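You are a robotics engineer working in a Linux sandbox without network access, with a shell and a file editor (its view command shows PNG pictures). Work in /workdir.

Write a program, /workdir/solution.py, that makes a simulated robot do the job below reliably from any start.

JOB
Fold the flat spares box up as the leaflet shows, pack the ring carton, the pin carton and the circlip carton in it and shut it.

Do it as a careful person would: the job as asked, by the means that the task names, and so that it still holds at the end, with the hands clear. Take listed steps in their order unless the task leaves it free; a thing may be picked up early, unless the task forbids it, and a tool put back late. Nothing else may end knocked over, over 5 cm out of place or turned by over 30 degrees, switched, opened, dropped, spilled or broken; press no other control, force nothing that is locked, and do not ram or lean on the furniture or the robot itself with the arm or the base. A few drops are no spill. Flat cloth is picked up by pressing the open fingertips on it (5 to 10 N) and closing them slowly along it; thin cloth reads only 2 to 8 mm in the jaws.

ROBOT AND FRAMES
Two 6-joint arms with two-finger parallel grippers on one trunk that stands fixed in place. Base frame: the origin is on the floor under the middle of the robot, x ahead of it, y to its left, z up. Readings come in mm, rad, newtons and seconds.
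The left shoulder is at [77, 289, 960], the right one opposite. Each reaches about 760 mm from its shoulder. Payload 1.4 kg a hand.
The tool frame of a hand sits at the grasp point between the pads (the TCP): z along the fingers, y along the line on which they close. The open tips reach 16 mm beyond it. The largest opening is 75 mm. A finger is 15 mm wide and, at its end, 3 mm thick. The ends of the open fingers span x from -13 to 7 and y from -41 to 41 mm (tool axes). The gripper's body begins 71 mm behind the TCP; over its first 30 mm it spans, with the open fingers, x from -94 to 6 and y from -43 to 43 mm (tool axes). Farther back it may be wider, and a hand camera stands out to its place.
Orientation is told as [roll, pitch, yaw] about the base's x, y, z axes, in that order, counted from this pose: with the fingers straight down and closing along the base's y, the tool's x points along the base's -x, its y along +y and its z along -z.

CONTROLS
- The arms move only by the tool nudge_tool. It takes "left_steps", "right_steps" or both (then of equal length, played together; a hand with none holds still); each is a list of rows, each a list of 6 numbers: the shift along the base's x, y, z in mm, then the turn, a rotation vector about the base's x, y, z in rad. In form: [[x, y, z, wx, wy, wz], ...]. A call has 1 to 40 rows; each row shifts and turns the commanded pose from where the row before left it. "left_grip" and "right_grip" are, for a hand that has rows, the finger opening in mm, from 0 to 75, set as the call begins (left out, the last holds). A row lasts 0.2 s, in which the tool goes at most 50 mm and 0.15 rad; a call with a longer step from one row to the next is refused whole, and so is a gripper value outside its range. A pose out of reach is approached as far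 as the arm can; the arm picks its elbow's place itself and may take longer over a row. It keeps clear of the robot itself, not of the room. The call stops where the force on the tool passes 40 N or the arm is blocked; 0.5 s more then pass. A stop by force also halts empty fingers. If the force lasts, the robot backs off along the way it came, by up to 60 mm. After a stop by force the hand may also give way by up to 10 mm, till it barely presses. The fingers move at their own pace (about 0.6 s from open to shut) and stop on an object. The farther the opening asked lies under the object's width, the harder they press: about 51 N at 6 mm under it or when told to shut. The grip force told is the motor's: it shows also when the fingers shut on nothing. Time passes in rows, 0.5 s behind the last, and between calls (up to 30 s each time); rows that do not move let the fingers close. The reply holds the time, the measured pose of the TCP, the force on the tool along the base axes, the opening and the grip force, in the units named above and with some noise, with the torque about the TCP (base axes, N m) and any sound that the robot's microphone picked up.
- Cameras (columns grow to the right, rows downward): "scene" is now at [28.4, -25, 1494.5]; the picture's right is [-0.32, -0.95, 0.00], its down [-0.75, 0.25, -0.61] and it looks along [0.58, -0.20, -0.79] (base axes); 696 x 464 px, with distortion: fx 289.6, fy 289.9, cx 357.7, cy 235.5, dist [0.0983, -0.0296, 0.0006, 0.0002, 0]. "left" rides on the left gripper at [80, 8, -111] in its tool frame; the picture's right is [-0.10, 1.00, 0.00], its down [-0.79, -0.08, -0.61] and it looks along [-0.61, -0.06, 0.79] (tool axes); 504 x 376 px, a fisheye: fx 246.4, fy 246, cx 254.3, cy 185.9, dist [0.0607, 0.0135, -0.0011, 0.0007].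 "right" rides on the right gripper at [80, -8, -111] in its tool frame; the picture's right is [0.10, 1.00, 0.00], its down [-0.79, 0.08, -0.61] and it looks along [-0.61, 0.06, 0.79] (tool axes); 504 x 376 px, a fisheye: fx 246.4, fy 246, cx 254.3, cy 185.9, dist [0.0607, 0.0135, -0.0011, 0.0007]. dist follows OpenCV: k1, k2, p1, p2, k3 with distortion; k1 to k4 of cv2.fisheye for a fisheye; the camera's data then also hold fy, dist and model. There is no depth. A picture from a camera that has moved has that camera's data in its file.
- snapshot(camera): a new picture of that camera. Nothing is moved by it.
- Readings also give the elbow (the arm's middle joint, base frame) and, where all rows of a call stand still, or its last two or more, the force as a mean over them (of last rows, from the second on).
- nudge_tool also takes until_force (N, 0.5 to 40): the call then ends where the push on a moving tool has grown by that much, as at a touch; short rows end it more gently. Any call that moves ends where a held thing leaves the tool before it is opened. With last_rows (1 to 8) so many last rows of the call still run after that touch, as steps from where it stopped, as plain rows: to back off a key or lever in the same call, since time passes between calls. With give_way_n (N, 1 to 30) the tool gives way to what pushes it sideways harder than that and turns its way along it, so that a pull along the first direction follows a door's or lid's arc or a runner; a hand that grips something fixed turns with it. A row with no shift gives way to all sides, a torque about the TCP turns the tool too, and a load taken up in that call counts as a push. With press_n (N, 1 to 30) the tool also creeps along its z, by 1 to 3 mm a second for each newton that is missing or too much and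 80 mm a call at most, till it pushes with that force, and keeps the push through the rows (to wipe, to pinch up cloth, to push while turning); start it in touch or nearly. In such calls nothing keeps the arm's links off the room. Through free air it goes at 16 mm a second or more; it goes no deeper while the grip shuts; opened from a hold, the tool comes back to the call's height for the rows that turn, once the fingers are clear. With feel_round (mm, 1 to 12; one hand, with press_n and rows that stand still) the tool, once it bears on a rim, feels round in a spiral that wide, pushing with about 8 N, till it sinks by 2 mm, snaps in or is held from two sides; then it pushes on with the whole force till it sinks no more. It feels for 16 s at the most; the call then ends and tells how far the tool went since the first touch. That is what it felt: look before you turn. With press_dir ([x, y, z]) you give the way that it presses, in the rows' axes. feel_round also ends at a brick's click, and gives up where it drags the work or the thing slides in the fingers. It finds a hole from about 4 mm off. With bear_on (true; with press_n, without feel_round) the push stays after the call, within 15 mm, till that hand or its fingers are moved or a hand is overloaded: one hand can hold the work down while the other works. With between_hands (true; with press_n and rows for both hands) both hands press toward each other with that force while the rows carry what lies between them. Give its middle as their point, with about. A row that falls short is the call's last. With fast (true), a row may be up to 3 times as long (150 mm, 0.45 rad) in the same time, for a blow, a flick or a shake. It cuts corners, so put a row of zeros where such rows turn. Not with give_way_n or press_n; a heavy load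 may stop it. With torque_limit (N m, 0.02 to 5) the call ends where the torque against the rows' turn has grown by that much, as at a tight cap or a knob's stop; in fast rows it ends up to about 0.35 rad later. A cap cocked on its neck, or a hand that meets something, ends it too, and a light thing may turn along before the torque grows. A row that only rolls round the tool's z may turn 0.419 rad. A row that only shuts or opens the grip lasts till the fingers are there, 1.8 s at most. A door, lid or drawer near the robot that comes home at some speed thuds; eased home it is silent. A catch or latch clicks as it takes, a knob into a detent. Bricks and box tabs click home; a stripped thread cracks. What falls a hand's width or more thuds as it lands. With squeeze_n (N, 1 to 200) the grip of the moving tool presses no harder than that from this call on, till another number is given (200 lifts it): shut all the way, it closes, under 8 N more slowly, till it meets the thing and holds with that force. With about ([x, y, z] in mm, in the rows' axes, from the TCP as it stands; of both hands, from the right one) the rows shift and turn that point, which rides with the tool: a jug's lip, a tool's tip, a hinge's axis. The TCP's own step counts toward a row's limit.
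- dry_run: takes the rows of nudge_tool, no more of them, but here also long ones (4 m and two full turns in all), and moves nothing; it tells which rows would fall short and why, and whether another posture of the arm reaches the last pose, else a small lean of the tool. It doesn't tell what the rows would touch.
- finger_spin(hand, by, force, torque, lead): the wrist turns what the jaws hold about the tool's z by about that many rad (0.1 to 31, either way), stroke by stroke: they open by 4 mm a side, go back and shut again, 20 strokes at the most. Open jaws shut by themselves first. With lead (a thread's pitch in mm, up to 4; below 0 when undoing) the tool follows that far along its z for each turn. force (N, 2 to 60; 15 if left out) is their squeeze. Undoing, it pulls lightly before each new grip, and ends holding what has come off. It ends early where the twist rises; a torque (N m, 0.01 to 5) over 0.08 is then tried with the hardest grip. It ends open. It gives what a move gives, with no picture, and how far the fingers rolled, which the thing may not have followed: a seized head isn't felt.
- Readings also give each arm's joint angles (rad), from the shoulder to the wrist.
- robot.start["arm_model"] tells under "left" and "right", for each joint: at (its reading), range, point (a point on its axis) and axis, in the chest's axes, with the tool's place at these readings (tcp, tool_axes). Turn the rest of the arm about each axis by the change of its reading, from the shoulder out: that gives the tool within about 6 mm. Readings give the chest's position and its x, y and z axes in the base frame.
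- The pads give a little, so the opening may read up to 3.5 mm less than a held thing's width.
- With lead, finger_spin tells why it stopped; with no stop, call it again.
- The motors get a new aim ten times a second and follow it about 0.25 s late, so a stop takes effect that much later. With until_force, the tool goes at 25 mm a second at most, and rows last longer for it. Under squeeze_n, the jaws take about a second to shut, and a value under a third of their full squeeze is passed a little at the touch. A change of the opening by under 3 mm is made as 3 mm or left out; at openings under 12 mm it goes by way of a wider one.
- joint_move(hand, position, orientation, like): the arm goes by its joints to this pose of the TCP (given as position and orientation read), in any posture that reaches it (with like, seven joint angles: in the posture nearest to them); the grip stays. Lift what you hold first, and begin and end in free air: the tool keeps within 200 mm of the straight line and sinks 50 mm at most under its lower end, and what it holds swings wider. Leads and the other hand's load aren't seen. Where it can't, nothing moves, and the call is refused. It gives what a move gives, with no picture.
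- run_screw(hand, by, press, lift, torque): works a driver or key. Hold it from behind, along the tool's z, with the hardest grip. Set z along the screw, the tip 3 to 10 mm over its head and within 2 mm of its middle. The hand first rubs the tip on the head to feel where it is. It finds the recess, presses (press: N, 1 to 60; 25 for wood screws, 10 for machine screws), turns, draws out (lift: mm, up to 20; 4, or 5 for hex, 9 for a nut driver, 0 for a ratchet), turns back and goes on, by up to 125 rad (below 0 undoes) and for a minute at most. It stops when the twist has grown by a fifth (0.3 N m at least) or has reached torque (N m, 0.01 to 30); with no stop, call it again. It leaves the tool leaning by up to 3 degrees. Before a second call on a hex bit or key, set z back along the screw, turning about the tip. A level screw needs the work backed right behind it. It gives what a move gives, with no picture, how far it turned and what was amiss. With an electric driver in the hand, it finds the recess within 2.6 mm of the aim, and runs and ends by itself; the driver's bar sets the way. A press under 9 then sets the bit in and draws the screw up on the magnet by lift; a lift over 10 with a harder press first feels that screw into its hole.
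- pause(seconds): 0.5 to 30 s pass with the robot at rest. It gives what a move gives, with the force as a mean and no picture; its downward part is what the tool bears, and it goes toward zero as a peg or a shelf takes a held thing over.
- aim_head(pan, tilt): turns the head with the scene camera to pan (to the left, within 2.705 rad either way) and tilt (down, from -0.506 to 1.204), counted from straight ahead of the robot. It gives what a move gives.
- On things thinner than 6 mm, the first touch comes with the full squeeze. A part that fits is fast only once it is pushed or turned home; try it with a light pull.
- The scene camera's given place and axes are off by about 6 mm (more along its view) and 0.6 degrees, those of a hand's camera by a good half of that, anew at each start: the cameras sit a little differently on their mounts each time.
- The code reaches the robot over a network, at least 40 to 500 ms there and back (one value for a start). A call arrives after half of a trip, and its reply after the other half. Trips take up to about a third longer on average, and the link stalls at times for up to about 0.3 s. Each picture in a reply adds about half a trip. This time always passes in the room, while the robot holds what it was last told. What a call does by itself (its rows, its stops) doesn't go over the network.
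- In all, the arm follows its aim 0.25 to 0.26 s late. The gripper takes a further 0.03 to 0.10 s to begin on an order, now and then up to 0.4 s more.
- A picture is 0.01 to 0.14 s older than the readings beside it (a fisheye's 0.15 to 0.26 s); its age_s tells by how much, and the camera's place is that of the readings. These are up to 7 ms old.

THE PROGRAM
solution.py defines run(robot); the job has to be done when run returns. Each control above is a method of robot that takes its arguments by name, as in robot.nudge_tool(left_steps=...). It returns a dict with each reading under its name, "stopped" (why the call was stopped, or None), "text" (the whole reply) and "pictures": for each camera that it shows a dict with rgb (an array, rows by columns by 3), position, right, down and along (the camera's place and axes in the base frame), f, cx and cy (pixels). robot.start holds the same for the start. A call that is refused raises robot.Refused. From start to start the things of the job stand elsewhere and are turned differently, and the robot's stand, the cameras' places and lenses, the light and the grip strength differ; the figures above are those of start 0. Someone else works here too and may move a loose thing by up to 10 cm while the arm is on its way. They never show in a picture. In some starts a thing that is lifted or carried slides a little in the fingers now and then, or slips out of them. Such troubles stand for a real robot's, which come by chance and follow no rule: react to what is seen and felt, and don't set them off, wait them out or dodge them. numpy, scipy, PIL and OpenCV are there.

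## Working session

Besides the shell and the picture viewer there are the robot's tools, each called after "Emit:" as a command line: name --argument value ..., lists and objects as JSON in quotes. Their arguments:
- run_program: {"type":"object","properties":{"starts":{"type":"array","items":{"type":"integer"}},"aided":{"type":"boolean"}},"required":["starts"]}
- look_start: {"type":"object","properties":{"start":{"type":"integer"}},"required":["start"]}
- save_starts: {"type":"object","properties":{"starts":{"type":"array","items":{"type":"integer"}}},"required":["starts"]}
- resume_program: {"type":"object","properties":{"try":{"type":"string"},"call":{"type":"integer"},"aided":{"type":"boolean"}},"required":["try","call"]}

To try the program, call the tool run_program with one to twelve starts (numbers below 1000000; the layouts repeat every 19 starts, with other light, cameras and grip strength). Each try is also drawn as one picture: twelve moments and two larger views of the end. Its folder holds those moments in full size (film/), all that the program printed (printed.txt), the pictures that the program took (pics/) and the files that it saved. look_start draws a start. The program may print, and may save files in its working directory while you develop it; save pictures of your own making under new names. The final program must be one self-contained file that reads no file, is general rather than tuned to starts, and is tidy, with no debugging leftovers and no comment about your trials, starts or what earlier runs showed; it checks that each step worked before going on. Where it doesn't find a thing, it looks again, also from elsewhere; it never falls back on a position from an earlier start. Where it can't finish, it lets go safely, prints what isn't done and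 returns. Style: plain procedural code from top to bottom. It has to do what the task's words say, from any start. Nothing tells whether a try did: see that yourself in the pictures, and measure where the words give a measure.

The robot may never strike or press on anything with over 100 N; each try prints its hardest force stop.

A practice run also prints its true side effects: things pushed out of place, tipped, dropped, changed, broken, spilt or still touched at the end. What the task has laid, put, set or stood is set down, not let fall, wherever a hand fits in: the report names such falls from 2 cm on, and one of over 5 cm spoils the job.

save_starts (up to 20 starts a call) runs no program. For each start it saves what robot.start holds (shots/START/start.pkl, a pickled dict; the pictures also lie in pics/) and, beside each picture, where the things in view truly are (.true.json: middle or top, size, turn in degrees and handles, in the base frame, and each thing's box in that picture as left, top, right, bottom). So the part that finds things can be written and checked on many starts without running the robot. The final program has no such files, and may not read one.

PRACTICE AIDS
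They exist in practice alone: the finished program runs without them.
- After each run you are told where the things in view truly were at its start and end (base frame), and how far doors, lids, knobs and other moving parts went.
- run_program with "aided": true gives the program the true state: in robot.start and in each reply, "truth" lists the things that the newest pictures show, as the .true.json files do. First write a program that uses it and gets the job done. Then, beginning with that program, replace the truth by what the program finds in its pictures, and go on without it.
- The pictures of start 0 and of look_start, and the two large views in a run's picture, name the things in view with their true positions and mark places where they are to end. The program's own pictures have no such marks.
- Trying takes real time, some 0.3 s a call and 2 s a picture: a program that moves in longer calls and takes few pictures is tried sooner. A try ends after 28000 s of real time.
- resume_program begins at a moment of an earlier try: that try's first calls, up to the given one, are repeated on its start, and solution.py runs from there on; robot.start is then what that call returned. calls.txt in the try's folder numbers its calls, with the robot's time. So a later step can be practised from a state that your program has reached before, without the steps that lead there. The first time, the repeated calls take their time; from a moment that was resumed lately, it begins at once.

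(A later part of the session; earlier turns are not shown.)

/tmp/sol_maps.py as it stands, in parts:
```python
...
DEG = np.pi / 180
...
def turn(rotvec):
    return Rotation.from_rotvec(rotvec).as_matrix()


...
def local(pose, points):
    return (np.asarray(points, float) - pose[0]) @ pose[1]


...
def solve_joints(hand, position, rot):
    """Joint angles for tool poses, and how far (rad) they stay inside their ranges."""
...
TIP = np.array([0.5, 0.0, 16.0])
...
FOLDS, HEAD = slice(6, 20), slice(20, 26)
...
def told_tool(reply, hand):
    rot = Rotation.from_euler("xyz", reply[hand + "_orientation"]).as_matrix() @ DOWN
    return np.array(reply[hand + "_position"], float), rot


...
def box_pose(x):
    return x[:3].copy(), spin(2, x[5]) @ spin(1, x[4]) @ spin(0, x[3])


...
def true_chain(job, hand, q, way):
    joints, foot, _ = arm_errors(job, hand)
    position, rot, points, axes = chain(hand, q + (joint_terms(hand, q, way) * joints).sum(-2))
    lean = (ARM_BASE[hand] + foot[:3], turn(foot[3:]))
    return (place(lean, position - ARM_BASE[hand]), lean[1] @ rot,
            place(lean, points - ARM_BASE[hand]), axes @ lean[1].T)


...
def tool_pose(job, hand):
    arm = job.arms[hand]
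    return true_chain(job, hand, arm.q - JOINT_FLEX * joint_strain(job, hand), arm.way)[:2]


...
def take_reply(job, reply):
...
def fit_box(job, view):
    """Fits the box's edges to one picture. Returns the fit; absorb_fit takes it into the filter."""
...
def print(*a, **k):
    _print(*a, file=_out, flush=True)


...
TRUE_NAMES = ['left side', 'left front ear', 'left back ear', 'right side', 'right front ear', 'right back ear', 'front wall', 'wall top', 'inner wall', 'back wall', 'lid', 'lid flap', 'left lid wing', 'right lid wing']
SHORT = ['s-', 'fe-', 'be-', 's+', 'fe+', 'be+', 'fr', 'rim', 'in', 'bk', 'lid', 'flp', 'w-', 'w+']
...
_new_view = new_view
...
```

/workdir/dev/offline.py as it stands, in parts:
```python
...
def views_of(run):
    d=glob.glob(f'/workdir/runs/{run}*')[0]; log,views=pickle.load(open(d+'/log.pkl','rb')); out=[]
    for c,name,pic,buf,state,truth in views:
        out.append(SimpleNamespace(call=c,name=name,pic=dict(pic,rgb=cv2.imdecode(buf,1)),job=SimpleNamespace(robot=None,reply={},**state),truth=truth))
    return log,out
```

```bash
cd /workdir; cat src/z_dev.py dev/common.py dev/offline.py build.py p; ls runs | tail -5; ls runs/073_start4 | head -30; du -sh runs; df -h . | tail -1
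```

```text
# ---------------------------------------------------------------- DEV HARNESS
import pickle, copy, base64, time, traceback
np.set_printoptions(precision=1, suppress=True, linewidth=200)
DEV = SimpleNamespace(calls=0, log=[], truth={}, views=[], moved=True, step='')


_out = open('out.txt', 'w')
_print = print


def print(*a, **k):
    _print(*a, file=_out, flush=True)


class Proxy:
    def __init__(self, robot):
        self._r = robot
        self.start = robot.start
        self.Refused = robot.Refused

    def __getattr__(self, name):
        f = getattr(self._r, name)

        def call(**kw):
            DEV.calls += 1
            r = f(**kw)
            if name == 'snapshot' and DEV.moved:
                DEV.truth = {}
            DEV.moved = name != 'snapshot'
            for t in r.get('truth', []) or []:
                DEV.truth[t['name'].replace('flat spares box ', '')] = t
            DEV.log.append((DEV.calls, name, kw, {k: v for k, v in r.items() if k != 'pictures'}))
            if name != 'snapshot':
                extra = [l for l in r['text'].split('\n') if not l.startswith(('clock', 'left_', 'right_', 'chest', 'head pan', 'left joints', 'right joints', 'stops so far'))]
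                if extra:
                    print('   [%d]' % DEV.calls, ' | '.join(extra)[:260])
            return r
        return call


TRUE_NAMES = ['left side', 'left front ear', 'left back ear', 'right side', 'right front ear', 'right back ear', 'front wall', 'wall top', 'inner wall', 'back wall', 'lid', 'lid flap', 'left lid wing', 'right lid wing']
SHORT = ['s-', 'fe-', 'be-', 's+', 'fe+', 'be+', 'fr', 'rim', 'in', 'bk', 'lid', 'flp', 'w-', 'w+']


def frozen(job):
    return {k: copy.deepcopy(v) for k, v in vars(job).items() if k not in ('robot', 'reply')}


_new_view = new_view


def new_view(job, name, picture):
    ok, buf = cv2.imencode('.png', picture['rgb'])
    DEV.views.append((DEV.calls, name, {k: v for k, v in picture.items() if k != 'rgb'}, buf, frozen(job), dict(DEV.truth)))
    return _new_view(job, name, picture)


def ckpt(job, label, step=None, quiet=False):
    pickle.dump((DEV.calls, frozen(job), step or label), open('ckpt_%s.pkl' % label, 'wb'))
    if not quiet: print('--- %s at call %d, clock %.0f' % (label, DEV.calls, job.reply.get('clock', 0)))


def dev_job(robot):
    robot = Proxy(robot)
    if RESUME is None:
        return new_job(robot), None
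    label, blob = RESUME
    DEV.calls, state, step = pickle.loads(base64.b64decode(blob))
    label = label or step
    return SimpleNamespace(robot=robot, reply=robot.start, **state), label


def run(robot):
    job, label = dev_job(robot)
    try:
        for name, step in DEV_STEPS:
            if label is not None and name != label:
                continue
            label = None
            ckpt(job, name)
            DEV.step = name
            step(job)
        ckpt(job, 'end')
        let_go(job)
    except Exception:
        print(''.join(l for l in traceback.format_exc(limit=-4).splitlines(True) if l.startswith('  File') or not l.startswith(' ')))
        ckpt(job, 'fail')
    finally:
        pickle.dump((DEV.log, DEV.views), open('log.pkl', 'wb'))
def tipbox(job,h,T=TIP): return local(box_pose(job.x),tip_place(job,h,T))
def tr(name): return DEV.truth.get(TRUE_NAMES[SHORT.index(name)],{}).get('now',np.nan)
def tb():
    b=DEV.truth.get('flat spares box'); return b['centre']+[b['yaw'],b['tilt']] if b else [0]*5
def cheat(job):
    for n,k in zip(TRUE_NAMES,PANELS[1:]):
        t=DEV.truth.get(n,{}).get('now')
        if t is not None: expect(job,k.name,t*DEG,1*DEG)
def trs(job=None):
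    s=''
    for i,k in enumerate(SHORT):
        t=tr(k); e=job.x[FOLDS][i]/DEG if job else t
        if abs(t-DEV.shown.get(k,0))>2.5 or abs(t-e)>3.5: s+=' %s %.0f'%(k,t)+('/%.0f'%e if abs(t-e)>1.5 else ''); DEV.shown[k]=t
    return s+(' TILT %.0f'%tb()[4] if tb()[4]>1 else '')
DEV.shown={}; DEV.cheat=True; DEV.extra=True; DEV.verbose=False
def snap(job,*names):
    for n in names: take_picture(job,n)
def note(job,hand,tag=''):
    b=tb(); print('%4d %s %s box %.0f %.0f y%.0f (%+.0f %+.0f %+.0f)'%(DEV.calls,hand[0],tag,b[0],b[1],b[3],job.x[0]-b[0],job.x[1]-b[1],wrap(job.x[5]-b[3]*DEG)/DEG)+trs(job))
_glance=glance; _look=look
def look(job,name):
    view=new_view(job,name,take_picture(job,name))
    if DEV.cheat: cheat(job)
    fit=fit_box(job,view); view.good=fit.count>=25 and fit.share>.5
    if view.good: absorb_fit(job,fit); view.camera=shifted_camera(view.camera,fit.change[20:])
    if DEV.cheat: cheat(job)
    note(job,name,'%.2f/%d'%(fit.share,fit.count)); return view
def glance(job,hand):
    loosen(job,1.0)
    if np.diag(job.cov)[FOLDS].max()>(8*DEG)**2:
        for n in (OTHER[hand],'scene'): new_view(job,n,take_picture(job,n))
    look(job,hand)
_find_plan=find_plan
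def find_plan(job,move):
    t=time.process_time(); name=move.planner.__name__[5:]+' '+getattr(move,'panel',getattr(move,'name',''))
    try: p=_find_plan(job,move)
    finally: t=time.process_time()-t
    B=box_pose(job.x)[1]
    print('%4d >> %s: %s %.1f/%.1f at %s z %s hold %s %s var %.1f %.0fs'%(DEV.calls,name,p.hand[0],getattr(p,'cost',0),p.total,np.round(getattr(p,'at',getattr(p,'slot',0))),(B.T@p.rot[:,2]*100).round(),getattr(p,'spot',[0,0])[:2],(B.T@getattr(p,'hold_rot',B)[:,2]*100).round(),job.variety,t))
    return p
_slide_box=slide_box
def slide_box(job,piece):
    print('%4d >> slide %s at %s from %s to %s'%(DEV.calls,piece.hand[0],piece.spot,(piece.route[0]/[1,1,DEG]).round(),(piece.route[-1]/[1,1,DEG]).round())); _slide_box(job,piece)
_try_move=try_move
def try_move(job,move,attempt):
    ckpt(job,'%d'%DEV.calls,DEV.step,True); _try_move(job,move,attempt)
def _failed(self,*a):
    Exception.__init__(self,*a); print('%4d !! %s'%(DEV.calls,a[0]),trs())
Failed.__init__=_failed
_lean_on=lean_on
def lean_on(job,plan,point,force,rows=5):
    _lean_on(job,plan,point,force,rows)
    if DEV.verbose: print('       lean',np.array(point,float),force,'at',box_tip(job,plan),trs())
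_push_along=push_along
def push_along(job,plan,track,*a):
    r=_push_along(job,plan,track,*a); print('       pushed %.0f%% %.1f N'%(100*r[0]/(len(track.points)-1),np.linalg.norm(r[1])),trs()); return r
DEV_STEPS=[(f.__name__,f) for _,f in STEPS]
"""loads the built solution without running it; make(start) gives a job at the true layout"""
import sys,pickle,json,glob,os
os.chdir('/tmp'); src=open('/workdir/solution.py').read(); exec(compile(src,'solution.py','exec')); print=_print
def make(s):
    st=pickle.load(open(f'/workdir/shots/{s}/start.pkl','rb')); job=new_job(SimpleNamespace(start=st))
    T={}
    for f in glob.glob(f'/workdir/shots/{s}/**/*.true.json',recursive=True):
        for t in json.load(open(f))['things']: T[t['name']]=t
    b=T['flat spares box']; job.x[[0,1,5]]=*b['centre'][:2],b['yaw']*DEG
    view=_new_view(job,'scene',st['pictures']['scene']); find_leaflet(job,view)
    job.table=(np.array([-500.,-1000]),10.,np.ones((200,200),np.float32))
    job.cartons={k[:-7]:(np.array(t['centre']),spin(2,t['yaw']*DEG)) for k,t in T.items() if 'carton' in k}
    for h in HANDS: job.arms[h].q=solve_joints(h,*park_pose(h))[0]
    return job
def load(run,label):
    d=glob.glob(f'/workdir/runs/{run}*')[0]; n,state,_=pickle.load(open(f'{d}/ckpt_{label}.pkl','rb'))
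    return SimpleNamespace(robot=None,reply={},**state)
def views_of(run):
    d=glob.glob(f'/workdir/runs/{run}*')[0]; log,views=pickle.load(open(d+'/log.pkl','rb')); out=[]
    for c,name,pic,buf,state,truth in views:
        out.append(SimpleNamespace(call=c,name=name,pic=dict(pic,rgb=cv2.imdecode(buf,1)),job=SimpleNamespace(robot=None,reply={},**state),truth=truth))
    return log,out
#!/usr/bin/env python3
"""build.py EXPERIMENT [RUN LABEL]: joins src/*.py and a dev script into solution.py"""
import sys,glob,base64,pickle
parts=[f for f in sorted(glob.glob('/workdir/src/[a-y]_*.py'))]
s=''.join(open(f).read() for f in parts)
if sys.argv[1]!='final':
    res='None'
    if len(sys.argv)>2:
        d=sorted(glob.glob('/workdir/runs/'+(sys.argv[2] if '_' in sys.argv[2] else '%03d_*'%int(sys.argv[2]))))[0]
        b=open(f'{d}/ckpt_{sys.argv[3]}.pkl','rb').read()
        res=repr((sys.argv[4] if len(sys.argv)>4 else '',base64.b64encode(b).decode())); print('resume',d.split('/')[-1],'call',pickle.loads(b)[0])
    s+='\n\nRESUME = '+res+'\n'+open('/workdir/src/z_dev.py').read()+open('/workdir/dev/common.py').read()+'\n\n'+open(f'/workdir/dev/{sys.argv[1]}.py').read()
open('/workdir/solution.py','w').write(s.rstrip()+'\n')
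compile(s,'solution.py','exec')
import os,builtins,dis,types
os.makedirs('/tmp/chk',exist_ok=True); os.chdir('/tmp/chk'); g={'__name__':'x'}; code=compile(s,'solution.py','exec'); exec(code,g)
def names(c):
    for i in dis.get_instructions(c):
        if i.opname=='LOAD_GLOBAL' and i.argval not in g and not hasattr(builtins,i.argval): print('UNDEFINED',i.argval,'in',c.co_name)
    for k in c.co_consts:
        if isinstance(k,types.CodeType): names(k)
names(code)
#!/bin/bash
n=${1:-$(ls /workdir/runs | tail -1 | cut -c1-3)}
for d in /workdir/runs/${n}*; do echo "== $(basename $d)"; grep -v '^$' $d/out.txt | grep -E "${3:-.}" | cut -c1-${2:-230}; done
072_start3
072_start5
072_start7
072_start8
073_start4
calls.txt
ckpt_112.pkl
ckpt_125.pkl
ckpt_140.pkl
ckpt_157.pkl
ckpt_175.pkl
ckpt_190.pkl
ckpt_203.pkl
ckpt_219.pkl
ckpt_233.pkl
ckpt_246.pkl
ckpt_259.pkl
ckpt_280.pkl
ckpt_30.pkl
ckpt_300.pkl
ckpt_344.pkl
ckpt_360.pkl
ckpt_376.pkl
ckpt_394.pkl
ckpt_410.pkl
ckpt_432.pkl
ckpt_458.pkl
ckpt_47.pkl
ckpt_483.pkl
ckpt_516.pkl
ckpt_551.pkl
ckpt_579.pkl
ckpt_603.pkl
ckpt_62.pkl
ckpt_635.pkl
1.1G	runs
/dev/vda        252G  2.5G   79G   4% /
```

```bash
cd /workdir; ./p 073 170 | grep -v '^   \[' | head -150; cat src/d_things.py | head -75
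```

```text
== 073_start4
--- survey at call 0, clock 0
   4 s 1.00/272 box 372 136 y2 (+4 -11 -0)
  29 s 1.00/272 box 372 136 y2 (+5 -9 -1)
--- raise_sides at call 30, clock 54
  30 >> lift side+: l 0.8/1.7 at [145.   0.] z [-10. -31. -95.] hold [-32. -20.] [ 31.   0. -95.] var 0.0 1s
  34 l 0.97/79 box 372 136 y2 (+6 -10 -0)
       pushed 100% 8.6 N  s+ 39
  47 l 0.98/90 box 372 136 y2 (+6 -9 -1) s+ 17
  47 >> lift side+: l 0.9/1.0 at [145.   0.] z [-15. -29. -95.] hold [-32. -20.] [0. 0. 0.] var 0.0 0s
  49 l 0.98/96 box 372 136 y2 (+6 -7 -2)
       pushed 100% 4.4 N  s+ 90
  62 l 0.99/77 box 371 136 y2 (+8 -8 -1) s+ 50
  62 >> stroke side+: l 0.1/0.2 at [145.   0.] z [ -0. -24. -97.] hold [-32. -20.] [0. 0. 0.] var 0.0 1s
  64 l 0.98/61 box 371 136 y2 (+8 -9 -1)
       pushed 98% 3.9 N  s+ 135
  77 l 0.97/65 box 371 136 y2 (+9 -8 -1) s+ 80
  77 >> lift side-: r 1.6/2.4 at [-145.  -45.] z [  8.  59. -80.] hold [ 32. -20.] [ -6. -51. -86.] var 0.0 1s
  83 r 0.90/111 box 371 136 y2 (+7 -7 -0)
       pushed 99% 8.9 N  s- 35
  98 r 0.98/121 box 372 135 y3 (+8 -7 -2) s- 17
  98 >> lift side-: r 1.9/2.3 at [-145.  -45.] z [  8.  59. -80.] hold [ 32. -20.] [0. 0. 0.] var 0.0 1s
 100 r 0.97/121 box 372 135 y3 (+9 -7 -1)
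       pushed 100% 3.9 N  s- 86
 112 r 0.97/116 box 372 135 y3 (+8 -7 -2) s- 47
 112 >> stroke side-: r 0.6/1.1 at [-145.  -45.] z [-35.  67. -66.] hold [ 32. -20.] [0. 0. 0.] var 0.0 2s
 114 r 0.97/127 box 372 135 y3 (+8 -8 -1)
       pushed 99% 3.4 N  s- 134
 125 r 0.96/109 box 372 135 y3 (+8 -8 -2) s- 78
--- fold_ears at call 125, clock 211
 125 >> stroke front ear-: r 2.7/3.2 at [-141. -114.] z [-34.  39. -86.] hold [ 0. 20.] [  5. -31. -95.] var 0.0 1s
 130 r 0.94/137 box 372 135 y3 (+8 -8 -1)
       pushed 24% 2.9 N  s- 96 fe- 17
 140 r 0.95/51 box 372 135 y3 (+8 -8 -1) s- 78 fe- 7
 140 >> stroke front ear-: r 2.8/3.3 at [-141. -114.] z [ -5.  69. -72.] hold [ 0. 20.] [-13. -21. -97.] var 0.7 1s
 145 r 0.84/42 box 372 135 y3 (+9 -8 -1)
       pushed 100% 0.6 N  s- 70 fe- 139
 157 r 0.94/91 box 372 135 y3 (+9 -8 -1) fe- 80
 157 >> stroke front ear+: r 1.8/2.4 at [ 141. -114.] z [  3.  51. -86.] hold [-32.  20.] [  5. -31. -95.] var 0.0 1s
 162 r 0.96/79 box 372 135 y3 (+9 -8 -1)
       pushed 99% 0.7 N  s+ 77 fe+ 128
 175 r 0.93/93 box 372 134 y3 (+8 -8 -1) fe+ 75
 175 >> stroke back ear-: l 2.6/3.4 at [-141.  114.] z [-34. -39. -86.] hold [-32. -40.] [ -7.  31. -95.] var 0.0 0s
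 181 l 0.92/92 box 372 134 y3 (+9 -8 -1)
       pushed 7% 2.1 N 
 190 l 0.98/111 box 372 134 y3 (+7 -8 -1) s- 66
 190 >> stroke back ear-: l 3.0/3.7 at [-141.  114.] z [-30. -55. -78.] hold [  0. -40.] [ -7.  31. -95.] var 0.7 1s
 195 l 0.97/94 box 372 134 y3 (+8 -9 -2)
       pushed 15% 2.0 N  s- 89 be- 9
 203 l 0.99/143 box 372 134 y3 (+9 -8 -2) s- 78 be- 23
 203 >> stroke back ear-: l 1.8/2.5 at [-141.  114.] z [ 29. -63. -72.] hold [-32. -40.] [ -7.  31. -95.] var 1.4 1s
 208 l 0.96/119 box 372 134 y3 (+9 -8 -1)
       pushed 99% 0.5 N  s- 71 be- 143
 219 l 0.98/116 box 372 134 y3 (+9 -8 -1) be- 70
 219 >> stroke back ear+: l 1.9/2.2 at [141. 114.] z [ -5. -69. -72.] hold [-32. -40.] [0. 0. 0.] var 0.0 0s
 221 l 0.91/84 box 372 134 y3 (+9 -9 -1)
       pushed 100% 0.2 N  s+ 70 be+ 137
 233 l 0.90/108 box 372 134 y3 (+8 -9 -1) be+ 80
 233 >> stroke side-: r 0.2/1.0 at [-145.  -30.] z [  0.  47. -88.] hold [-32.  20.] [ -8. -51. -86.] var 0.0 2s
 239 r 0.84/90 box 372 134 y3 (+7 -7 -1)
       pushed 100% 1.5 N  s- 91
 246 r 0.73/74 box 372 134 y3 (+8 -8 -1) s- 78
 246 >> stroke side+: l 0.0/0.7 at [145.  30.] z [   0.    0. -100.] hold [-32. -20.] [ 12.  16. -98.] var 0.0 1s
 252 l 1.00/109 box 372 134 y2 (+9 -9 -0)
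       pushed 100% 1.5 N  s+ 92
 259 l 0.95/97 box 372 134 y2 (+9 -9 -0) s+ 80
--- raise_front at call 259, clock 472
 259 >> lift inner: r 0.6/1.0 at [   0. -171.] z [ 16.  10. -98.] hold [0. 0.] [  5. -31. -95.] var 0.0 1s
 265 r 0.90/57 box 372 134 y2 (+8 -6 -0)
       pushed 100% 7.0 N  fr 23 rim 13 in 12
 280 r 0.95/101 box 372 134 y2 (+9 -9 -1) fr 6 rim -1 in -1
 280 >> lift inner: r 1.0/1.6 at [   0. -171.] z [ 16.  15. -98.] hold [ 0. 20.] [ 21. -40. -89.] var 0.0 1s
 285 r 0.98/76 box 372 134 y2 (+10 -7 -1)
       pushed 100% 2.3 N  s+ 77 fe+ 78 fr 52 rim 8 in 7
 300 r 0.95/102 box 372 134 y2 (+10 -8 -0) fe+ 75 fr 25 rim 1 in 1
--- lock_front at call 300, clock 542
 300 >> roll inner: r 0.0/1.1 at 0 z [ 13.  -0. -99.] hold [ 0. 20.] [0. 0. 0.] var 0.0 1s
 302 r 0.97/99 box 372 134 y2 (+10 -7 -0)
       pushed 96% 8.4 N  s- 74 fe- 128 s+ 73 fe+ 128 fr 98 rim 52 in 13
 337 r 0.95/68 box 372 134 y2 (+10 -7 -0) s- 89 fe- 90 s+ 89 fe+ 90 fr 90 rim 78 in 102
 344 r 0.91/67 box 372 134 y2 (+9 -7 -0) rim 80 in 99
--- square_back_ears at call 344, clock 627
 344 >> stroke back ear-: l 0.0/1.4 at [-141.  110.] z [ -9. -22. -97.] hold [  0. -20.] [ -7.  31. -95.] var 0.0 1s
 350 l 0.95/98 box 371 134 y2 (+10 -8 -0)
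       pushed 98% 0.3 N  be- 153
 360 l 0.96/97 box 371 134 y2 (+9 -7 -0) be- 91
 360 >> stroke back ear+: l 0.1/1.3 at [141. 110.] z [-11. -32. -94.] hold [-64. -20.] [ 12.  15. -98.] var 0.0 1s
 366 l 0.99/97 box 371 134 y2 (+9 -7 -1)
       pushed 99% 0.8 N  be+ 153
 376 l 0.87/89 box 371 134 y2 (+9 -7 -0) be+ 91
--- raise_back at call 376, clock 692
 376 >> lift flap: l 0.5/1.0 at [-40. 292.] z [  0. -10. -99.] hold [-32. -20.] [ 12.  15. -98.] var 0.0 1s
 382 l 0.96/135 box 371 134 y2 (+8 -7 -1)
       pushed 100% 6.6 N  bk 5 lid 47 flp 4
 394 l 0.92/180 box 371 134 y2 (+8 -7 -0) bk 0 lid 17
 394 >> grip lid: l 0.4/3.1 at [-40 234] z [ 26. -59. -76.] hold [-32.  20.] [-21.  40. -89.] var 0.0 1s
 399 l 0.82/182 box 371 134 y2 (+8 -7 -0)
 410 l 0.80/128 box 372 134 y3 (+8 -7 -1) bk 44 lid 12 flp -1
--- fold_wings at call 410, clock 756
 410 >> grip wing-: l 1.1/1.5 at [-122  220] z [ -0. -57. -82.] hold [-50. -68.] [   0.   -0. -100.] var 0.0 0s
 413 r 0.89/139 box 372 134 y3 (+8 -7 -1)
 418 l 0.78/115 box 372 134 y2 (+7 -8 -0)
 423 !! the left hand was stopped at the box  bk 24 lid -0 w- 71
 432 s 1.00/253 box 391 140 y2 (+8 -9 -1) bk 30 lid 8 w- 34
 432 >> grip wing-: l 1.1/1.6 at [-122  220] z [ -0. -79. -62.] hold [-50. -68.] [ 17.  -0. -98.] var 0.7 0s
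 436 r 0.95/192 box 391 140 y2 (+9 -8 -1)
 443 l 0.79/142 box 393 141 y3 (+8 -8 -1)
 449 !! the left hand missed the card  bk 25 flp -9 w- 31
 458 s 1.00/254 box 399 135 y2 (+8 -8 -0) bk 29 flp -2 w- 25
 458 >> grip wing-: l 1.6/2.1 at [-122  220] z [ 16. -74. -65.] hold [-25. -68.] [ 17.  -0. -98.] var 1.4 0s
 462 r 0.97/187 box 399 135 y2 (+8 -8 -0)
 469 l 0.85/148 box 399 131 y3 (+8 -5 -1)
 483 l 0.82/128 box 405 129 y0 (+4 -4 -0) flp -17 w- 82
 483 >> slide r at [-50. -68.  24.] from [409. 125.  -0.] to [470. 105.  53.]
 489 r 0.97/207 box 405 129 y0 (+7 -5 -1)
 497 r 0.98/217 box 468 116 y54 (+8 -7 -0)
 497 >> grip wing+: l 0.4/0.8 at [122 220] z [ -0. -79. -62.] hold [-50. -68.] [ 34.  -0. -94.] var 0.0 1s
 499 r 0.97/194 box 468 116 y54 (+7 -8 -0)
 504 l 0.69/90 box 472 117 y55 (+4 -8 -1)
 516 l 0.86/160 box 472 117 y55 (+5 -8 -1) lid 12 w+ 89
 516 >> slide r at [-50. -68.  24.] from [477. 109.  54.] to [470. 105.  52.]
 522 r 0.86/182 box 475 119 y55 (+6 -8 -1) bk 37
 530 r 0.90/189 box 465 111 y53 (+7 -7 -1)
 530 >> grip flap: l 4.6/5.1 at [ 20 272] z [ 26. -78. -57.] hold [-50. -68.] [ 50.  -0. -87.] var 0.0 1s
 532 r 0.97/215 box 465 111 y53 (+7 -8 -1)
 537 l 0.76/124 box 469 112 y53 (+3 -9 -1)
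 551 l 0.84/166 box 469 111 y54 (+5 -8 -2) flp 56
--- pack_cartons at call 551, clock 1002
 551 >> pack ring: r 0.0/0.4 at [-48.   4.   3.] z [ 16. -32. -93.] hold [0, 0] [ -0.   0. 100.] var 0.0 1s
 568 r 0.94/198 box 469 111 y54 (+6 -5 -0) bk 13
 579 r 0.96/212 box 469 111 y54 (+7 -8 -1)
 579 >> pack pin: r 0.0/2.4 at [8. 4. 2.] z [ 32. -34. -88.] hold [0, 0] [ -0.   0. 100.] var 0.0 0s
 592 r 0.87/114 box 469 111 y54 (+6 -6 -1)
 603 r 0.85/122 box 469 111 y54 (+7 -8 -1)
 603 >> slide r at [-50. -68.  24.] from [476. 103.  53.] to [440.  45.  45.]
 605 r 0.97/198 box 469 111 y54 (+6 -11 -1)
 613 r 0.99/196 box 440 52 y45 (+6 -6 -1)
 613 >> pack circlip: r 0.0/0.6 at [64.  4.  2.] z [ 41. -23. -88.] hold [0, 0] [  0.  -0. 100.] var 0.0 1s
 624 r 0.85/97 box 440 52 y45 (+6 -6 -0)
 635 r 0.94/110 box 441 52 y45 (+8 -8 -0)
--- shut_box at call 635, clock 1124
 635 >> slide r at [-50. -68.  24.] from [449.  44.  45.] to [395.  75.   8.]
 637 r 0.94/188 box 441 52 y45 (+4 -10 -1)
 645 r 0.98/193 box 390 80 y9 (+8 -5 -1)
 645 >> shut : l 1.0/1.7 at 0.0 z [   0.   -0. -100.] hold [-50. -69.] [  0.  62. -79.] var 0.0 1s
 647 r 0.96/211 box 390 80 y9 (+7 -4 -1)
 651 l 0.83/46 box 390 80 y9 (+7 -3 -1) rim 87 in 92
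       pushed 100% 0.9 N  bk 90 lid 50 w- 86
       pushed 94% 1.6 N  lid 64
 665 r 0.93/115 box 390 79 y9 (+7 -4 -1)
# ---------------------------------------------------------------- finding things on the table

CARTON_SIZE = {"ring": np.array([56.0, 56.0, 18.0]), "pin": np.array([54.0, 22.0, 20.0]),
               "circlip": np.array([40.0, 30.0, 18.0])}
CARTON_COLOUR = {"ring": (2, 0, 0.35), "pin": (0, 1, 0.45), "circlip": (1, 0, 0.22)}  # channel, over channel, by
LEAFLET_HALF, LEAFLET_HEIGHT, LEAFLET_LEAN = 210.0, 265.0, 28 * DEG
CARTON_POINTS = grid_points([-0.5, 0, 0.5], [-0.5, 0, 0.5], [-0.5, 0.5])


def table_map(view, middle, reach, step, height):
    """A picture laid on the level plane at height, as logarithms of its colours. Rows run along x."""
    offsets = step * np.arange(-int(reach / step), int(reach / step) + 1)
    x, y = np.meshgrid(middle[0] + offsets, middle[1] + offsets, indexing="ij")
    points = np.stack([x, y, np.full(x.shape, height)], -1)
    pixels = project(view.picture, view.camera, points)
    seen = (sample(view.mask, pixels, 1.0) < 0.5) & (unit(local(view.camera, points))[..., 2] > 0.3)
    colours = np.log(sample(cv2.GaussianBlur(view.picture["rgb"].astype(np.float32), (0, 0), 0.7), pixels, 0.0) + 6)
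    near = seen & (np.hypot(x - middle[0], y - middle[1]) < 330) & (np.ptp(colours, axis=-1) < 0.33)
    colours = colours - (np.median(colours[near], 0) if near.any() else 0)
    return SimpleNamespace(points=points, step=step, seen=seen, colours=colours, eye=view.camera[0], height=height)


def soft(values, width):
    return np.clip(values / width, -1, 1)


def card_likeness(chart):
    warmth, light = chart.colours[..., 0] - chart.colours[..., 2], chart.colours.mean(-1)
    return np.minimum(soft(warmth - 0.25, 0.1), soft(light + 0.75, 0.1))


def shadow_of(chart, points):
    """Where the chart shows points that lie above or below its plane."""
    return (chart.eye + (points - chart.eye) * (chart.eye[2] - chart.height) / (chart.eye[2] - points[..., 2:]))[..., :2]


def match_shape(chart, likeness, shapes, near, reach, yaws, ring):
    """Searches a chart for a thing within reach of the point near. Returns how well it matches, and x, y and yaw.

    shapes are its convex parts as points round its middle; a ring that wide round them should look unlike it.
    """
    half = int((max(np.abs(shadow_of(chart, near + part @ spin(2, yaw).T) - near[:2]).max()
                    for part in shapes for yaw in yaws) + ring) / chart.step) + 2
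    image = cv2.copyMakeBorder((likeness * chart.seen).astype(np.float32), *[half] * 4, cv2.BORDER_CONSTANT, value=0)
    allowed = (np.linalg.norm(chart.points[..., :2] - near[:2], axis=-1) <= reach).astype(np.uint8)
    disc = cv2.getStructuringElement(cv2.MORPH_ELLIPSE, (2 * round(ring / chart.step) + 1,) * 2)
    best = (-1.0, 0.0, 0.0, 0.0)
    for yaw in yaws:
        shape = np.zeros((2 * half + 1,) * 2, np.uint8)
        for part in shapes:
            corners = (shadow_of(chart, near + part @ spin(2, yaw).T) - near[:2]) / chart.step + half
            cv2.fillConvexPoly(shape, cv2.convexHull((corners[:, ::-1] * 16).round().astype(np.int32)), 1, shift=4)
        around = cv2.dilate(shape, disc) - shape
        pattern = (shape / shape.sum() - around / around.sum()).astype(np.float32) / 2
        _, score, _, (j, i) = cv2.minMaxLoc(cv2.matchTemplate(image, pattern, cv2.TM_CCORR), allowed)
        best = max(best, (score, *chart.points[i, j, :2], yaw))
    return best


def find_box(job, view, near, reach, yaws):
    """Searches a view for the box as it is thought to be folded."""
    chart = table_map(view, near, reach + 330, 5.0, job.x[2])
    poses = panel_poses((np.zeros(3), np.eye(3)), job.x[FOLDS])
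    shapes = [place(pose, np.pad(panel.corners, ((0, 0), (0, 1)))) for panel, pose in zip(PANELS, poses)]
    return match_shape(chart, card_likeness(chart), shapes, np.array([*near[:2], job.x[2]]), reach, yaws, 25)


def find_leaflet(job, view):
    """Notes the pose of the leaflet's foot, whose x points away from the box, if the view shows it."""
    chart = table_map(view, job.x, 720, 6.0, table_height(job))
    white = soft(chart.colours.min(-1) - 0.22, 0.08)
    patches = chart.points[cv2.blur(white * chart.seen, (17, 17)) > 0.5]
    if len(patches) == 0:
        return False
    foot = patches[np.linalg.norm(patches - job.x[:3], axis=1).argmin()]
```

```bash
cd /workdir; ./build.py all >/dev/null; cat > /tmp/v1.py <<'E'
exec(open('/workdir/dev/offline.py').read())
log,V=views_of('073')
rows=[]
for v in V:
    sp=np.sqrt(np.diag(v.job.cov)[FOLDS])/DEG
    if sp.max()<7: continue
    t=np.array([v.truth.get(n,{}).get('now',np.nan) for n in TRUE_NAMES])
    view=_new_view(v.job,v.name,v.pic); fit=fit_box(v.job,view)
    e=(v.job.x[FOLDS]+fit.change[FOLDS])/DEG; s2=np.sqrt(np.diag(fit.posterior)[FOLDS])/DEG
    print(v.call,v.name[0],'%.2f/%d'%(fit.share,fit.count),' '.join('%s %.0f>%.0f±%.0f(%.0f)'%(SHORT[i],v.job.x[FOLDS][i]/DEG,e[i],s2[i],t[i]) for i in range(14) if sp[i]>7 or abs(e[i]-t[i])>5))
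E
python3 /tmp/v1.py | cut -c1-200
```

```text
45 r 0.93/107 s+ 18>16±1(17)
46 s 0.95/121 s+ 18>18±4(17)
47 l 0.96/90 s+ 18>15±4(17)
60 r 1.00/90 s+ 48>49±3(50)
61 s 0.95/129 s+ 48>49±3(50)
62 l 0.97/80 s+ 48>47±2(50)
75 r 1.00/96 s+ 80>79±2(80)
76 s 0.98/150 s+ 80>75±1(80)
77 l 0.95/64 s+ 80>77±2(80)
96 l 0.99/72 s- 18>17±1(17)
97 s 1.00/68 s- 18>18±2(17)
98 r 0.98/121 s- 18>17±2(17)
110 l 0.91/62 s- 48>45±2(47)
111 s 0.88/53 s- 48>44±2(47)
112 r 0.97/118 s- 48>45±2(47)
123 l 0.99/70 s- 81>77±2(78)
124 s 0.96/51 s- 81>81±1(78)
125 r 0.97/112 s- 81>76±1(78)
138 l 0.99/74 fe- 18>8±1(7)
139 s 1.00/39 fe- 18>18±18(7)
140 r 0.95/42 fe- 18>14±11(7)
155 l 0.94/64 s- 78>77±1(70) fe- 82>71±3(80)
156 s 0.97/61 s- 78>78±1(70) fe- 82>82±18(80)
157 r 0.92/81 s- 78>78±1(70) fe- 82>76±3(80)
173 l 0.95/109 fe+ 76>71±2(75)
174 s 0.87/84 fe+ 76>76±18(75)
175 r 0.83/91 fe+ 76>78±1(75)
188 r 0.88/148 be- 5>-3±1(0)
189 s 0.91/108 be- 5>5±18(0)
190 l 0.89/109 be- 5>-10±10(0)
201 r 0.88/112 s- 66>67±1(78) be- 12>25±2(23)
202 s 0.94/78 s- 66>66±1(78) be- 12>12±18(23)
203 l 0.97/69 s- 66>66±1(78) be- 12>12±18(23)
217 r 0.79/97 s- 78>77±1(72) be- 86>71±3(70)
218 s 0.96/136 s- 78>78±1(72) be- 86>78±3(70)
219 l 0.93/100 s- 78>78±1(72) be- 86>71±1(70)
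231 r 0.76/94 s+ 76>76±1(70) be+ 77>77±18(80)
232 s 0.89/123 s+ 76>76±1(70) be+ 77>74±2(80)
233 l 0.79/97 s+ 76>75±1(70) be+ 77>82±2(80)
244 l 0.89/83 s- 72>76±1(78)
245 s 0.80/51 s- 72>77±2(78)
246 r 0.79/78 s- 72>77±1(78)
257 r 1.00/85 s+ 70>81±2(80)
258 s 0.93/42 s+ 70>70±18(80)
259 l 0.95/97 s+ 70>78±1(80)
278 l 0.97/111 fr 18>4±1(6)
279 s 1.00/58 fr 18>6±3(6)
280 r 0.95/101 fr 18>6±1(6)
298 l 0.85/98 fr 33>27±1(25)
299 s 0.78/53 fr 33>27±2(25)
300 r 0.88/104 fr 33>25±1(25)
358 r 0.98/126 be- 89>100±4(91)
359 s 0.97/147 be- 89>88±4(91)
360 l 0.96/96 be- 89>87±1(91)
374 r 1.00/92 be+ 89>90±2(91)
375 s 0.87/77 be+ 89>89±18(91)
376 l 0.87/89 be+ 89>88±4(91)
392 r 0.91/155 lid 21>16±1(nan)
393 s 0.98/150 lid 21>17±1(17)
394 l 0.92/182 lid 21>17±1(17)
408 r 0.91/92 bk 44>33±3(44) lid 20>27±4(12)
409 s 0.91/161 bk 44>43±2(44) lid 20>11±2(12)
410 l 0.82/136 bk 44>38±3(44) lid 20>19±4(12)
432 s 0.87/237 s- 89>81±1(89) fe- 90>90±10(nan) be- 91>93±2(91) s+ 89>84±1(89) fe+ 90>90±10(nan) be+ 91>91±10(91) fr 90>91±1(nan) rim 81>81±10(80) in 100>100±10(98) bk 43>33±3(30) lid 12>4±3(8) w- 89>
434 l 0.82/247 fe- 90>85±3(nan) fe+ 90>86±4(nan)
435 s 0.99/170 fe- 90>90±10(nan) fe+ 90>90±10(nan)
436 r 0.96/194 fe- 90>90±10(nan) fe+ 90>90±10(nan)
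441 r 0.94/139 fe- 90>89±10(90) fe+ 90>90±10(nan)
442 s 0.98/156 fe- 90>90±10(90) fe+ 90>90±10(nan)
443 l 0.77/136 fe- 90>89±10(90) fe+ 90>89±10(nan)
458 s 1.00/249 s- 89>92±1(89) fe- 90>90±10(90) be- 91>91±2(91) s+ 89>86±1(89) fe+ 89>89±14(nan) be+ 91>91±10(91) fr 90>91±1(nan) rim 82>82±10(81) in 98>98±10(nan) bk 30>29±2(29) lid 8>8±3(8) w- 34>23±
460 l 0.85/178 fe+ 89>84±3(nan) in 98>99±10(98)
461 s 0.99/187 fe+ 89>89±14(nan) in 98>98±10(98)
462 r 0.98/188 fe+ 89>89±14(nan) in 98>98±10(98)
467 r 0.96/124 fe+ 89>89±14(nan)
468 s 0.97/168 fe+ 89>89±14(nan)
469 l 0.84/151 fe+ 89>81±4(nan)
481 r 0.95/126 bk 29>27±1(nan) flp -2>-2±1(-17) w- 89>89±15(82)
482 s 0.83/161 bk 29>34±1(nan) flp -2>-2±1(-17) w- 89>80±1(82)
483 l 0.79/161 bk 29>27±1(nan) flp -2>-2±1(-17) w- 89>91±1(82)
514 r 0.88/118 bk 30>43±1(nan) w+ 89>85±2(89)
515 s 0.92/269 bk 30>42±1(nan) w+ 89>87±2(89)
516 l 0.84/161 bk 30>43±1(nan) w+ 89>89±15(89)
549 r 0.90/140 bk 37>19±2(nan) lid 12>3±3(13) flp 57>57±4(56)
550 s 0.94/201 bk 37>13±3(nan) lid 12>13±4(13) flp 57>57±15(56)
551 l 0.80/159 bk 37>12±1(nan) lid 12>15±2(13) flp 57>50±2(56)
687 l 0.87/97 bk 88>97±2(88) lid 93>82±2(94) flp 86>86±20(86)
688 s 0.94/106 bk 88>89±1(88) lid 93>89±1(94) flp 86>86±20(86)
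689 r 0.92/123 bk 88>93±1(88) lid 93>86±1(94) flp 86>86±20(86)
```

```bash
cd /workdir; cat dev/mont.py; ls runs/073_start4/pics | awk -F_ '$1>=410 && $1<=484' | grep png | tr '\n' ' '; sed -n 410,425p runs/073_start4/calls.txt | cut -c1-150; grep -A3 -E '^ 41[38]|^ 44[39]' runs/073_start4/out.txt | grep '\[4' | cut -c1-250
```

```text
"""mont.py RUN OUT x0 y0 x1 y1 scale cols names...: crops side by side"""
import sys,glob,cv2,numpy as np
d=sorted(glob.glob('/workdir/runs/'+(sys.argv[1] if '_' in sys.argv[1] else '%03d_*'%int(sys.argv[1]))))[0]
x0,y0,x1,y1=map(int,sys.argv[3:7]); s=float(sys.argv[7]); cols=int(sys.argv[8]); ims=[]
for n in sys.argv[9:]:
    f=glob.glob(f'{d}/pics/{n}*.png')[0]; im=cv2.imread(f)[y0:y1,x0:x1]
    im=cv2.resize(im,None,fx=s,fy=s,interpolation=cv2.INTER_CUBIC); cv2.putText(im,n,(4,16),0,.55,(0,255,255),1); ims.append(im)
while len(ims)%cols: ims.append(0*ims[0])
cv2.imwrite('/workdir/pics/'+sys.argv[2]+'.png',np.vstack([np.hstack(ims[i:i+cols]) for i in range(0,len(ims),cols)]))
414_right.png 415_scene.png 416_left.png 422_left.png 432_right.png 433_scene.png 434_left.png 439_left.png 448_right.png 449_scene.png 450_left.png 453_right.png 458_left.png 473_scene.png 475_left.png 476_scene.png 477_right.png 482_right.png 483_scene.png 484_left.png 410 756.2 s snapshot
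411 757.9 s nudge_tool
412 762.1 s nudge_tool
413 762.2 s snapshot
414 763.7 s nudge_tool
415 767.1 s nudge_tool
416 768.5 s nudge_tool
417 770.1 s nudge_tool
418 770.2 s snapshot
419 771.9 s nudge_tool
420 772.8 s nudge_tool
421 773.6 s nudge_tool
422 776.0 s nudge_tool
423 780.4 s nudge_tool
424 781.4 s nudge_tool
425 782.8 s nudge_tool
   [423] stopped in row 19 (left hand): the held thing left the tool; the commanded pose is now the measured one
```

```bash
cd /workdir; cat > /tmp/v2.py <<'E'
exec(open('/workdir/dev/offline.py').read())
log,V=views_of('073')
for c,name,kw,r in log:
    if 411<=c<=423 and name!='snapshot':
        print(c,name,{k:(len(v) if isinstance(v,list) else v) for k,v in kw.items()},'L',np.array(r['left_position']),(np.array(r['left_joint angles'])*100).round(),r['left_grip_width'],'F',r['left_wrist_force'],'R',np.array(r['right_position']),r['right_grip_width'],r['stopped'])
E
python3 /tmp/v2.py
```

```text
411 nudge_tool {'right_steps': 5} L [309.2 313.  904.2] [-41.  11.   0. 212.  93.  95. -26.] 26.2 F [1.4, -2.3, -3.5] R [336.5 146.3 792.1] 0.0 None
412 nudge_tool {'right_steps': 18, 'right_grip': 38.0} L [309.6 313.3 904.7] [-41.  11.   0. 212.  93.  95. -26.] 26.2 F [0.9, -0.8, -2.5] R [318.1  67.2 827.5] 37.9 None
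414 nudge_tool {'right_steps': 4} L [309.8 313.2 904.7] [-41.  11.   0. 212.  93.  94. -26.] 26.2 F [0.7, -1.0, -3.2] R [316.9  64.8 781.2] 37.9 None
415 nudge_tool {'squeeze_n': 32, 'right_steps': 9, 'right_grip': 0.0} L [310.1 313.4 905. ] [-42.  11.   0. 212.  93.  94. -26.] 26.2 F [0.5, -0.5, -3.2] R [317.7  66.1 778.8] 8.9 None
416 nudge_tool {'right_steps': 4} L [310.2 313.5 905.1] [-42.  11.   0. 212.  93.  94. -26.] 26.2 F [-0.4, -1.9, -3.0] R [319.8  64.4 777.5] 8.9 None
417 nudge_tool {'left_steps': 5, 'left_grip': 45.0} L [238.3 317.9 911. ] [-47.  14.   0. 212. 124. 106. -47.] 45.1 F [0.6, -1.7, 2.1] R [319.9  64.4 777.4] 8.9 None
419 nudge_tool {'left_steps': 5} L [239.4 293.  872.7] [-37.  18.   0. 225. 103. 103. -38.] 45.1 F [-0.3, 1.7, 2.8] R [319.9  64.4 777.4] 8.9 None
420 nudge_tool {'left_steps': 1} L [241.8 294.1 869.7] [-37.  18.   0. 225. 101. 103. -39.] 45.1 F [0.5, 0.6, 2.5] R [319.9  64.4 777.4] 8.9 None
421 nudge_tool {'left_steps': 1} L [237.6 294.2 871.1] [-37.  18.   0. 225. 103. 104. -40.] 45.1 F [3.4, 0.6, -0.5] R [320.   64.3 777.4] 8.9 None
422 nudge_tool {'squeeze_n': 45, 'left_steps': 9, 'left_grip': 0.0} L [235.8 295.  873.3] [-38.  17.   0. 225. 103. 104. -37.] 2.2 F [4.0, 0.3, -0.3] R [320.   64.3 777.4] 8.9 None
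423 nudge_tool {'left_steps': 31} L [270.9 317.7 845.1] [-64.  52.   0. 215. 101.  99.  58.] 3.6 F [-0.2, 1.2, 0.0] R [331.3  66.6 778.2] 8.9 stopped in row 19 (left hand): the held thing left the tool; the commanded pose is now the measured one
```

```bash
cd /workdir; cat > /tmp/v3.py <<'E'
exec(open('/workdir/dev/offline.py').read())
log,V=views_of('073')
v=[v for v in V if v.call==418][0]; job=v.job
L={c:(name,kw,r) for c,name,kw,r in log}
for c in range(419,423): take_reply(job,L[c][2])
B=box_pose(job.x)
pos,rot=true_chain(job,'left',job.arms['left'].q,0.)[:2]; print('grip tip',local(B,pos+rot@TIP))
rows=np.array(L[423][1]['left_steps']); p,R=told_tool(L[422][2],'left')
for k,row in enumerate(rows):
    p=p+row[:3]; R=turn(row[3:])@R
    q=solve_joints('left',p,R)[0]; a,b=true_chain(job,'left',q,0.)[:2]
    if k%2==0: print(k,row[:3].round(),(q*100).round(),local(B,a+b@TIP).round(),(B[1].T@b[:,2]*100).round())
q=solve_joints('left',*told_tool(L[423][2],'left'))[0]; a,b=true_chain(job,'left',q,0.)[:2]; print('stop',(q*100).round(),local(B,a+b@TIP).round(),(B[1].T@b[:,2]*100).round())
for c in (418,423,424,425): print(c,{SHORT[i]:t.get('now') for i,n in enumerate(TRUE_NAMES) for t in L[c][2].get('truth',[]) if t['name'].endswith(n) and i>8})
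E
python3 /tmp/v3.py; ls runs/073_start4/pics | grep png | tail -80 | tr '\n' ' '
```

```text
grip tip [-125.2  164.7  116.6]
0 [12. -2. -9.] [ 36.  20. 225.  98. -56. -42.] [-113.  162.  109.] [  1. -59. -81.]
2 [-3.  0.  3.] [ 41.  25. 222. 105. -58. -33.] [-119.  163.  114.] [ -2. -63. -78.]
4 [ 1.  2. -2.] [ 48.  34. 220. 107. -61. -23.] [-118.  168.  111.] [ -1. -68. -74.]
6 [ 2.  3. -2.] [ 54.  44. 216. 109. -64. -14.] [-114.  173.  105.] [ -1. -72. -70.]
8 [ 2.  3. -3.] [ 60.  54. 212. 112. -66.  -5.] [-110.  178.  100.] [ -0. -76. -65.]
10 [-3. -1. -4.] [ 61.  56. 213. 110. -64.  12.] [-111.  178.   95.] [ -2. -75. -66.]
12 [ 4.  0. -2.] [ 62.  56. 215. 106. -62.  30.] [-106.  178.   91.] [ -1. -74. -68.]
14 [ 3. -0.  1.] [ 62.  55. 215. 106. -61.  49.] [-100.  177.   93.] [ -1. -73. -68.]
16 [4. 1. 3.] [ 63.  52. 216. 105. -61.  67.] [-92. 178.  99.] [  1. -72. -69.]
18 [ 3.  0. -0.] [ 64.  51. 217. 105. -60.  85.] [-86. 178. 100.] [  1. -72. -69.]
20 [ 3.  0. -1.] [ 64.  51. 218. 105. -60. 104.] [-80. 178.  99.] [  1. -72. -70.]
22 [ 2.  1. -1.] [ 64.  50. 219. 105. -60. 123.] [-75. 179.  98.] [  0. -72. -70.]
24 [ 2.  1. -1.] [ 64.  49. 220. 105. -59. 141.] [-71. 181.  96.] [  0. -72. -70.]
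26 [ 1.  1. -1.] [ 65.  48. 221. 107. -59. 160.] [-68. 183.  94.] [ -1. -72. -69.]
28 [ 0. -0. -0.] [ 64.  47. 222. 109. -59. 179.] [-67. 183.  93.] [ -2. -73. -68.]
30 [ 1. -1. -0.] [ 63.  46. 223. 112. -61. 198.] [-66. 180.  93.] [ -4. -75. -67.]
stop [ 64.  52. 215. 101. -58.  58.] [-92. 187.  90.] [  2. -69. -72.]
418 {'bk': 43.4, 'lid': 11.5, 'flp': -1.3, 'w-': 0.0}
423 {'bk': 23.5, 'lid': -0.1, 'flp': -1.8, 'w-': 70.6}
424 {'bk': 22.4, 'lid': 1.7, 'flp': -1.8, 'w-': 67.4}
425 {'bk': 22.4, 'lid': 3.1, 'flp': -2.2, 'w-': 33.7}
294_left.png 300_right.png 314_left.png 315_scene.png 316_right.png 321_right.png 335_left.png 336_scene.png 337_right.png 339_right.png 376_right.png 383_right.png 390_left.png 398_right.png 399_scene.png 400_left.png 406_left.png 414_right.png 415_scene.png 416_left.png 422_left.png 432_right.png 433_scene.png 434_left.png 439_left.png 448_right.png 449_scene.png 450_left.png 453_right.png 458_left.png 473_scene.png 475_left.png 476_scene.png 477_right.png 482_right.png 483_scene.png 484_left.png 499_scene.png 501_left.png 502_scene.png 503_right.png 508_right.png 509_scene.png 510_left.png 522_right.png 523_scene.png 524_left.png 530_right.png 538_right.png 540_right.png 545_left.png 556_right.png 557_scene.png 558_left.png 564_right.png 572_right.png 574_right.png 579_left.png 592_right.png 593_scene.png 594_left.png 601_right.png 611_right.png 622_right.png 625_right.png 636_right.png 647_right.png 649_right.png 657_right.png 660_right.png 669_right.png 680_right.png 682_right.png 690_right.png 692_right.png 696_left.png 711_right.png 733_left.png 734_scene.png 735_right.png 
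```

```bash
cd /workdir; cat > /tmp/v4.py <<'E'
exec(open('/workdir/dev/offline.py').read())
log,V=views_of('073')
L={c:(name,kw,r) for c,name,kw,r in log}
ims=[]
for c in (418,443,469,504,537):
    v=[v for v in V if v.call==c][0]; job=v.job; B=box_pose(job.x)
    pos,rot=tool_pose(job,'left'); print(c,'x',(B[1].T@rot[:,0]*100).round(),'z',(B[1].T@rot[:,2]*100).round(),[ (k,L[k][2]['left_grip_width']) for k in range(c+1,c+11) if L[k][0]!='snapshot'])
    ims.append(v.pic['rgb'][:,:,::-1])
ims.append(cv2.resize([v for v in V if v.call==442][0].pic['rgb'][100:288,150:402,::-1],(504,376)))
cv2.imwrite('/workdir/pics/m.png',np.vstack([np.hstack(ims[:3]),np.hstack(ims[3:])]))
E
python3 /tmp/v4.py
```

```text
418 x [-100.   -1.   -0.] z [  1. -58. -82.] [(419, 45.1), (420, 45.1), (421, 45.1), (422, 2.2), (423, 3.6), (424, 2.9), (425, 37.9), (426, 37.9), (427, 37.9), (428, 37.9)]
443 x [-84. -33.  44.] z [ -3. -78. -63.] [(444, 44.6), (445, 44.9), (446, 44.9), (447, 44.9), (448, 44.9), (449, 7.9), (450, 5.0), (451, 38.2), (452, 38.2), (453, 38.2)]
469 x [-89. -38.  24.] z [ 14. -73. -66.] [(470, 45.1), (471, 45.1), (472, 45.1), (473, 45.1), (474, 45.1), (475, 2.2), (476, 4.1), (477, 4.6), (478, 2.6), (479, 25.7)]
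504 x [-100.   -0.    1.] z [ -0. -78. -63.] [(505, 44.6), (506, 44.6), (507, 44.6), (508, 2.2), (509, 2.2), (510, 2.4), (511, 1.9), (512, 25.9), (513, 25.9)]
537 x [-96. -23. -13.] z [ 26. -83. -50.] [(538, 45.1), (539, 45.1), (540, 45.1), (541, 45.1), (542, 45.1), (543, 2.2), (544, 1.9), (545, 2.2), (546, 1.9), (547, 26.2)]
```

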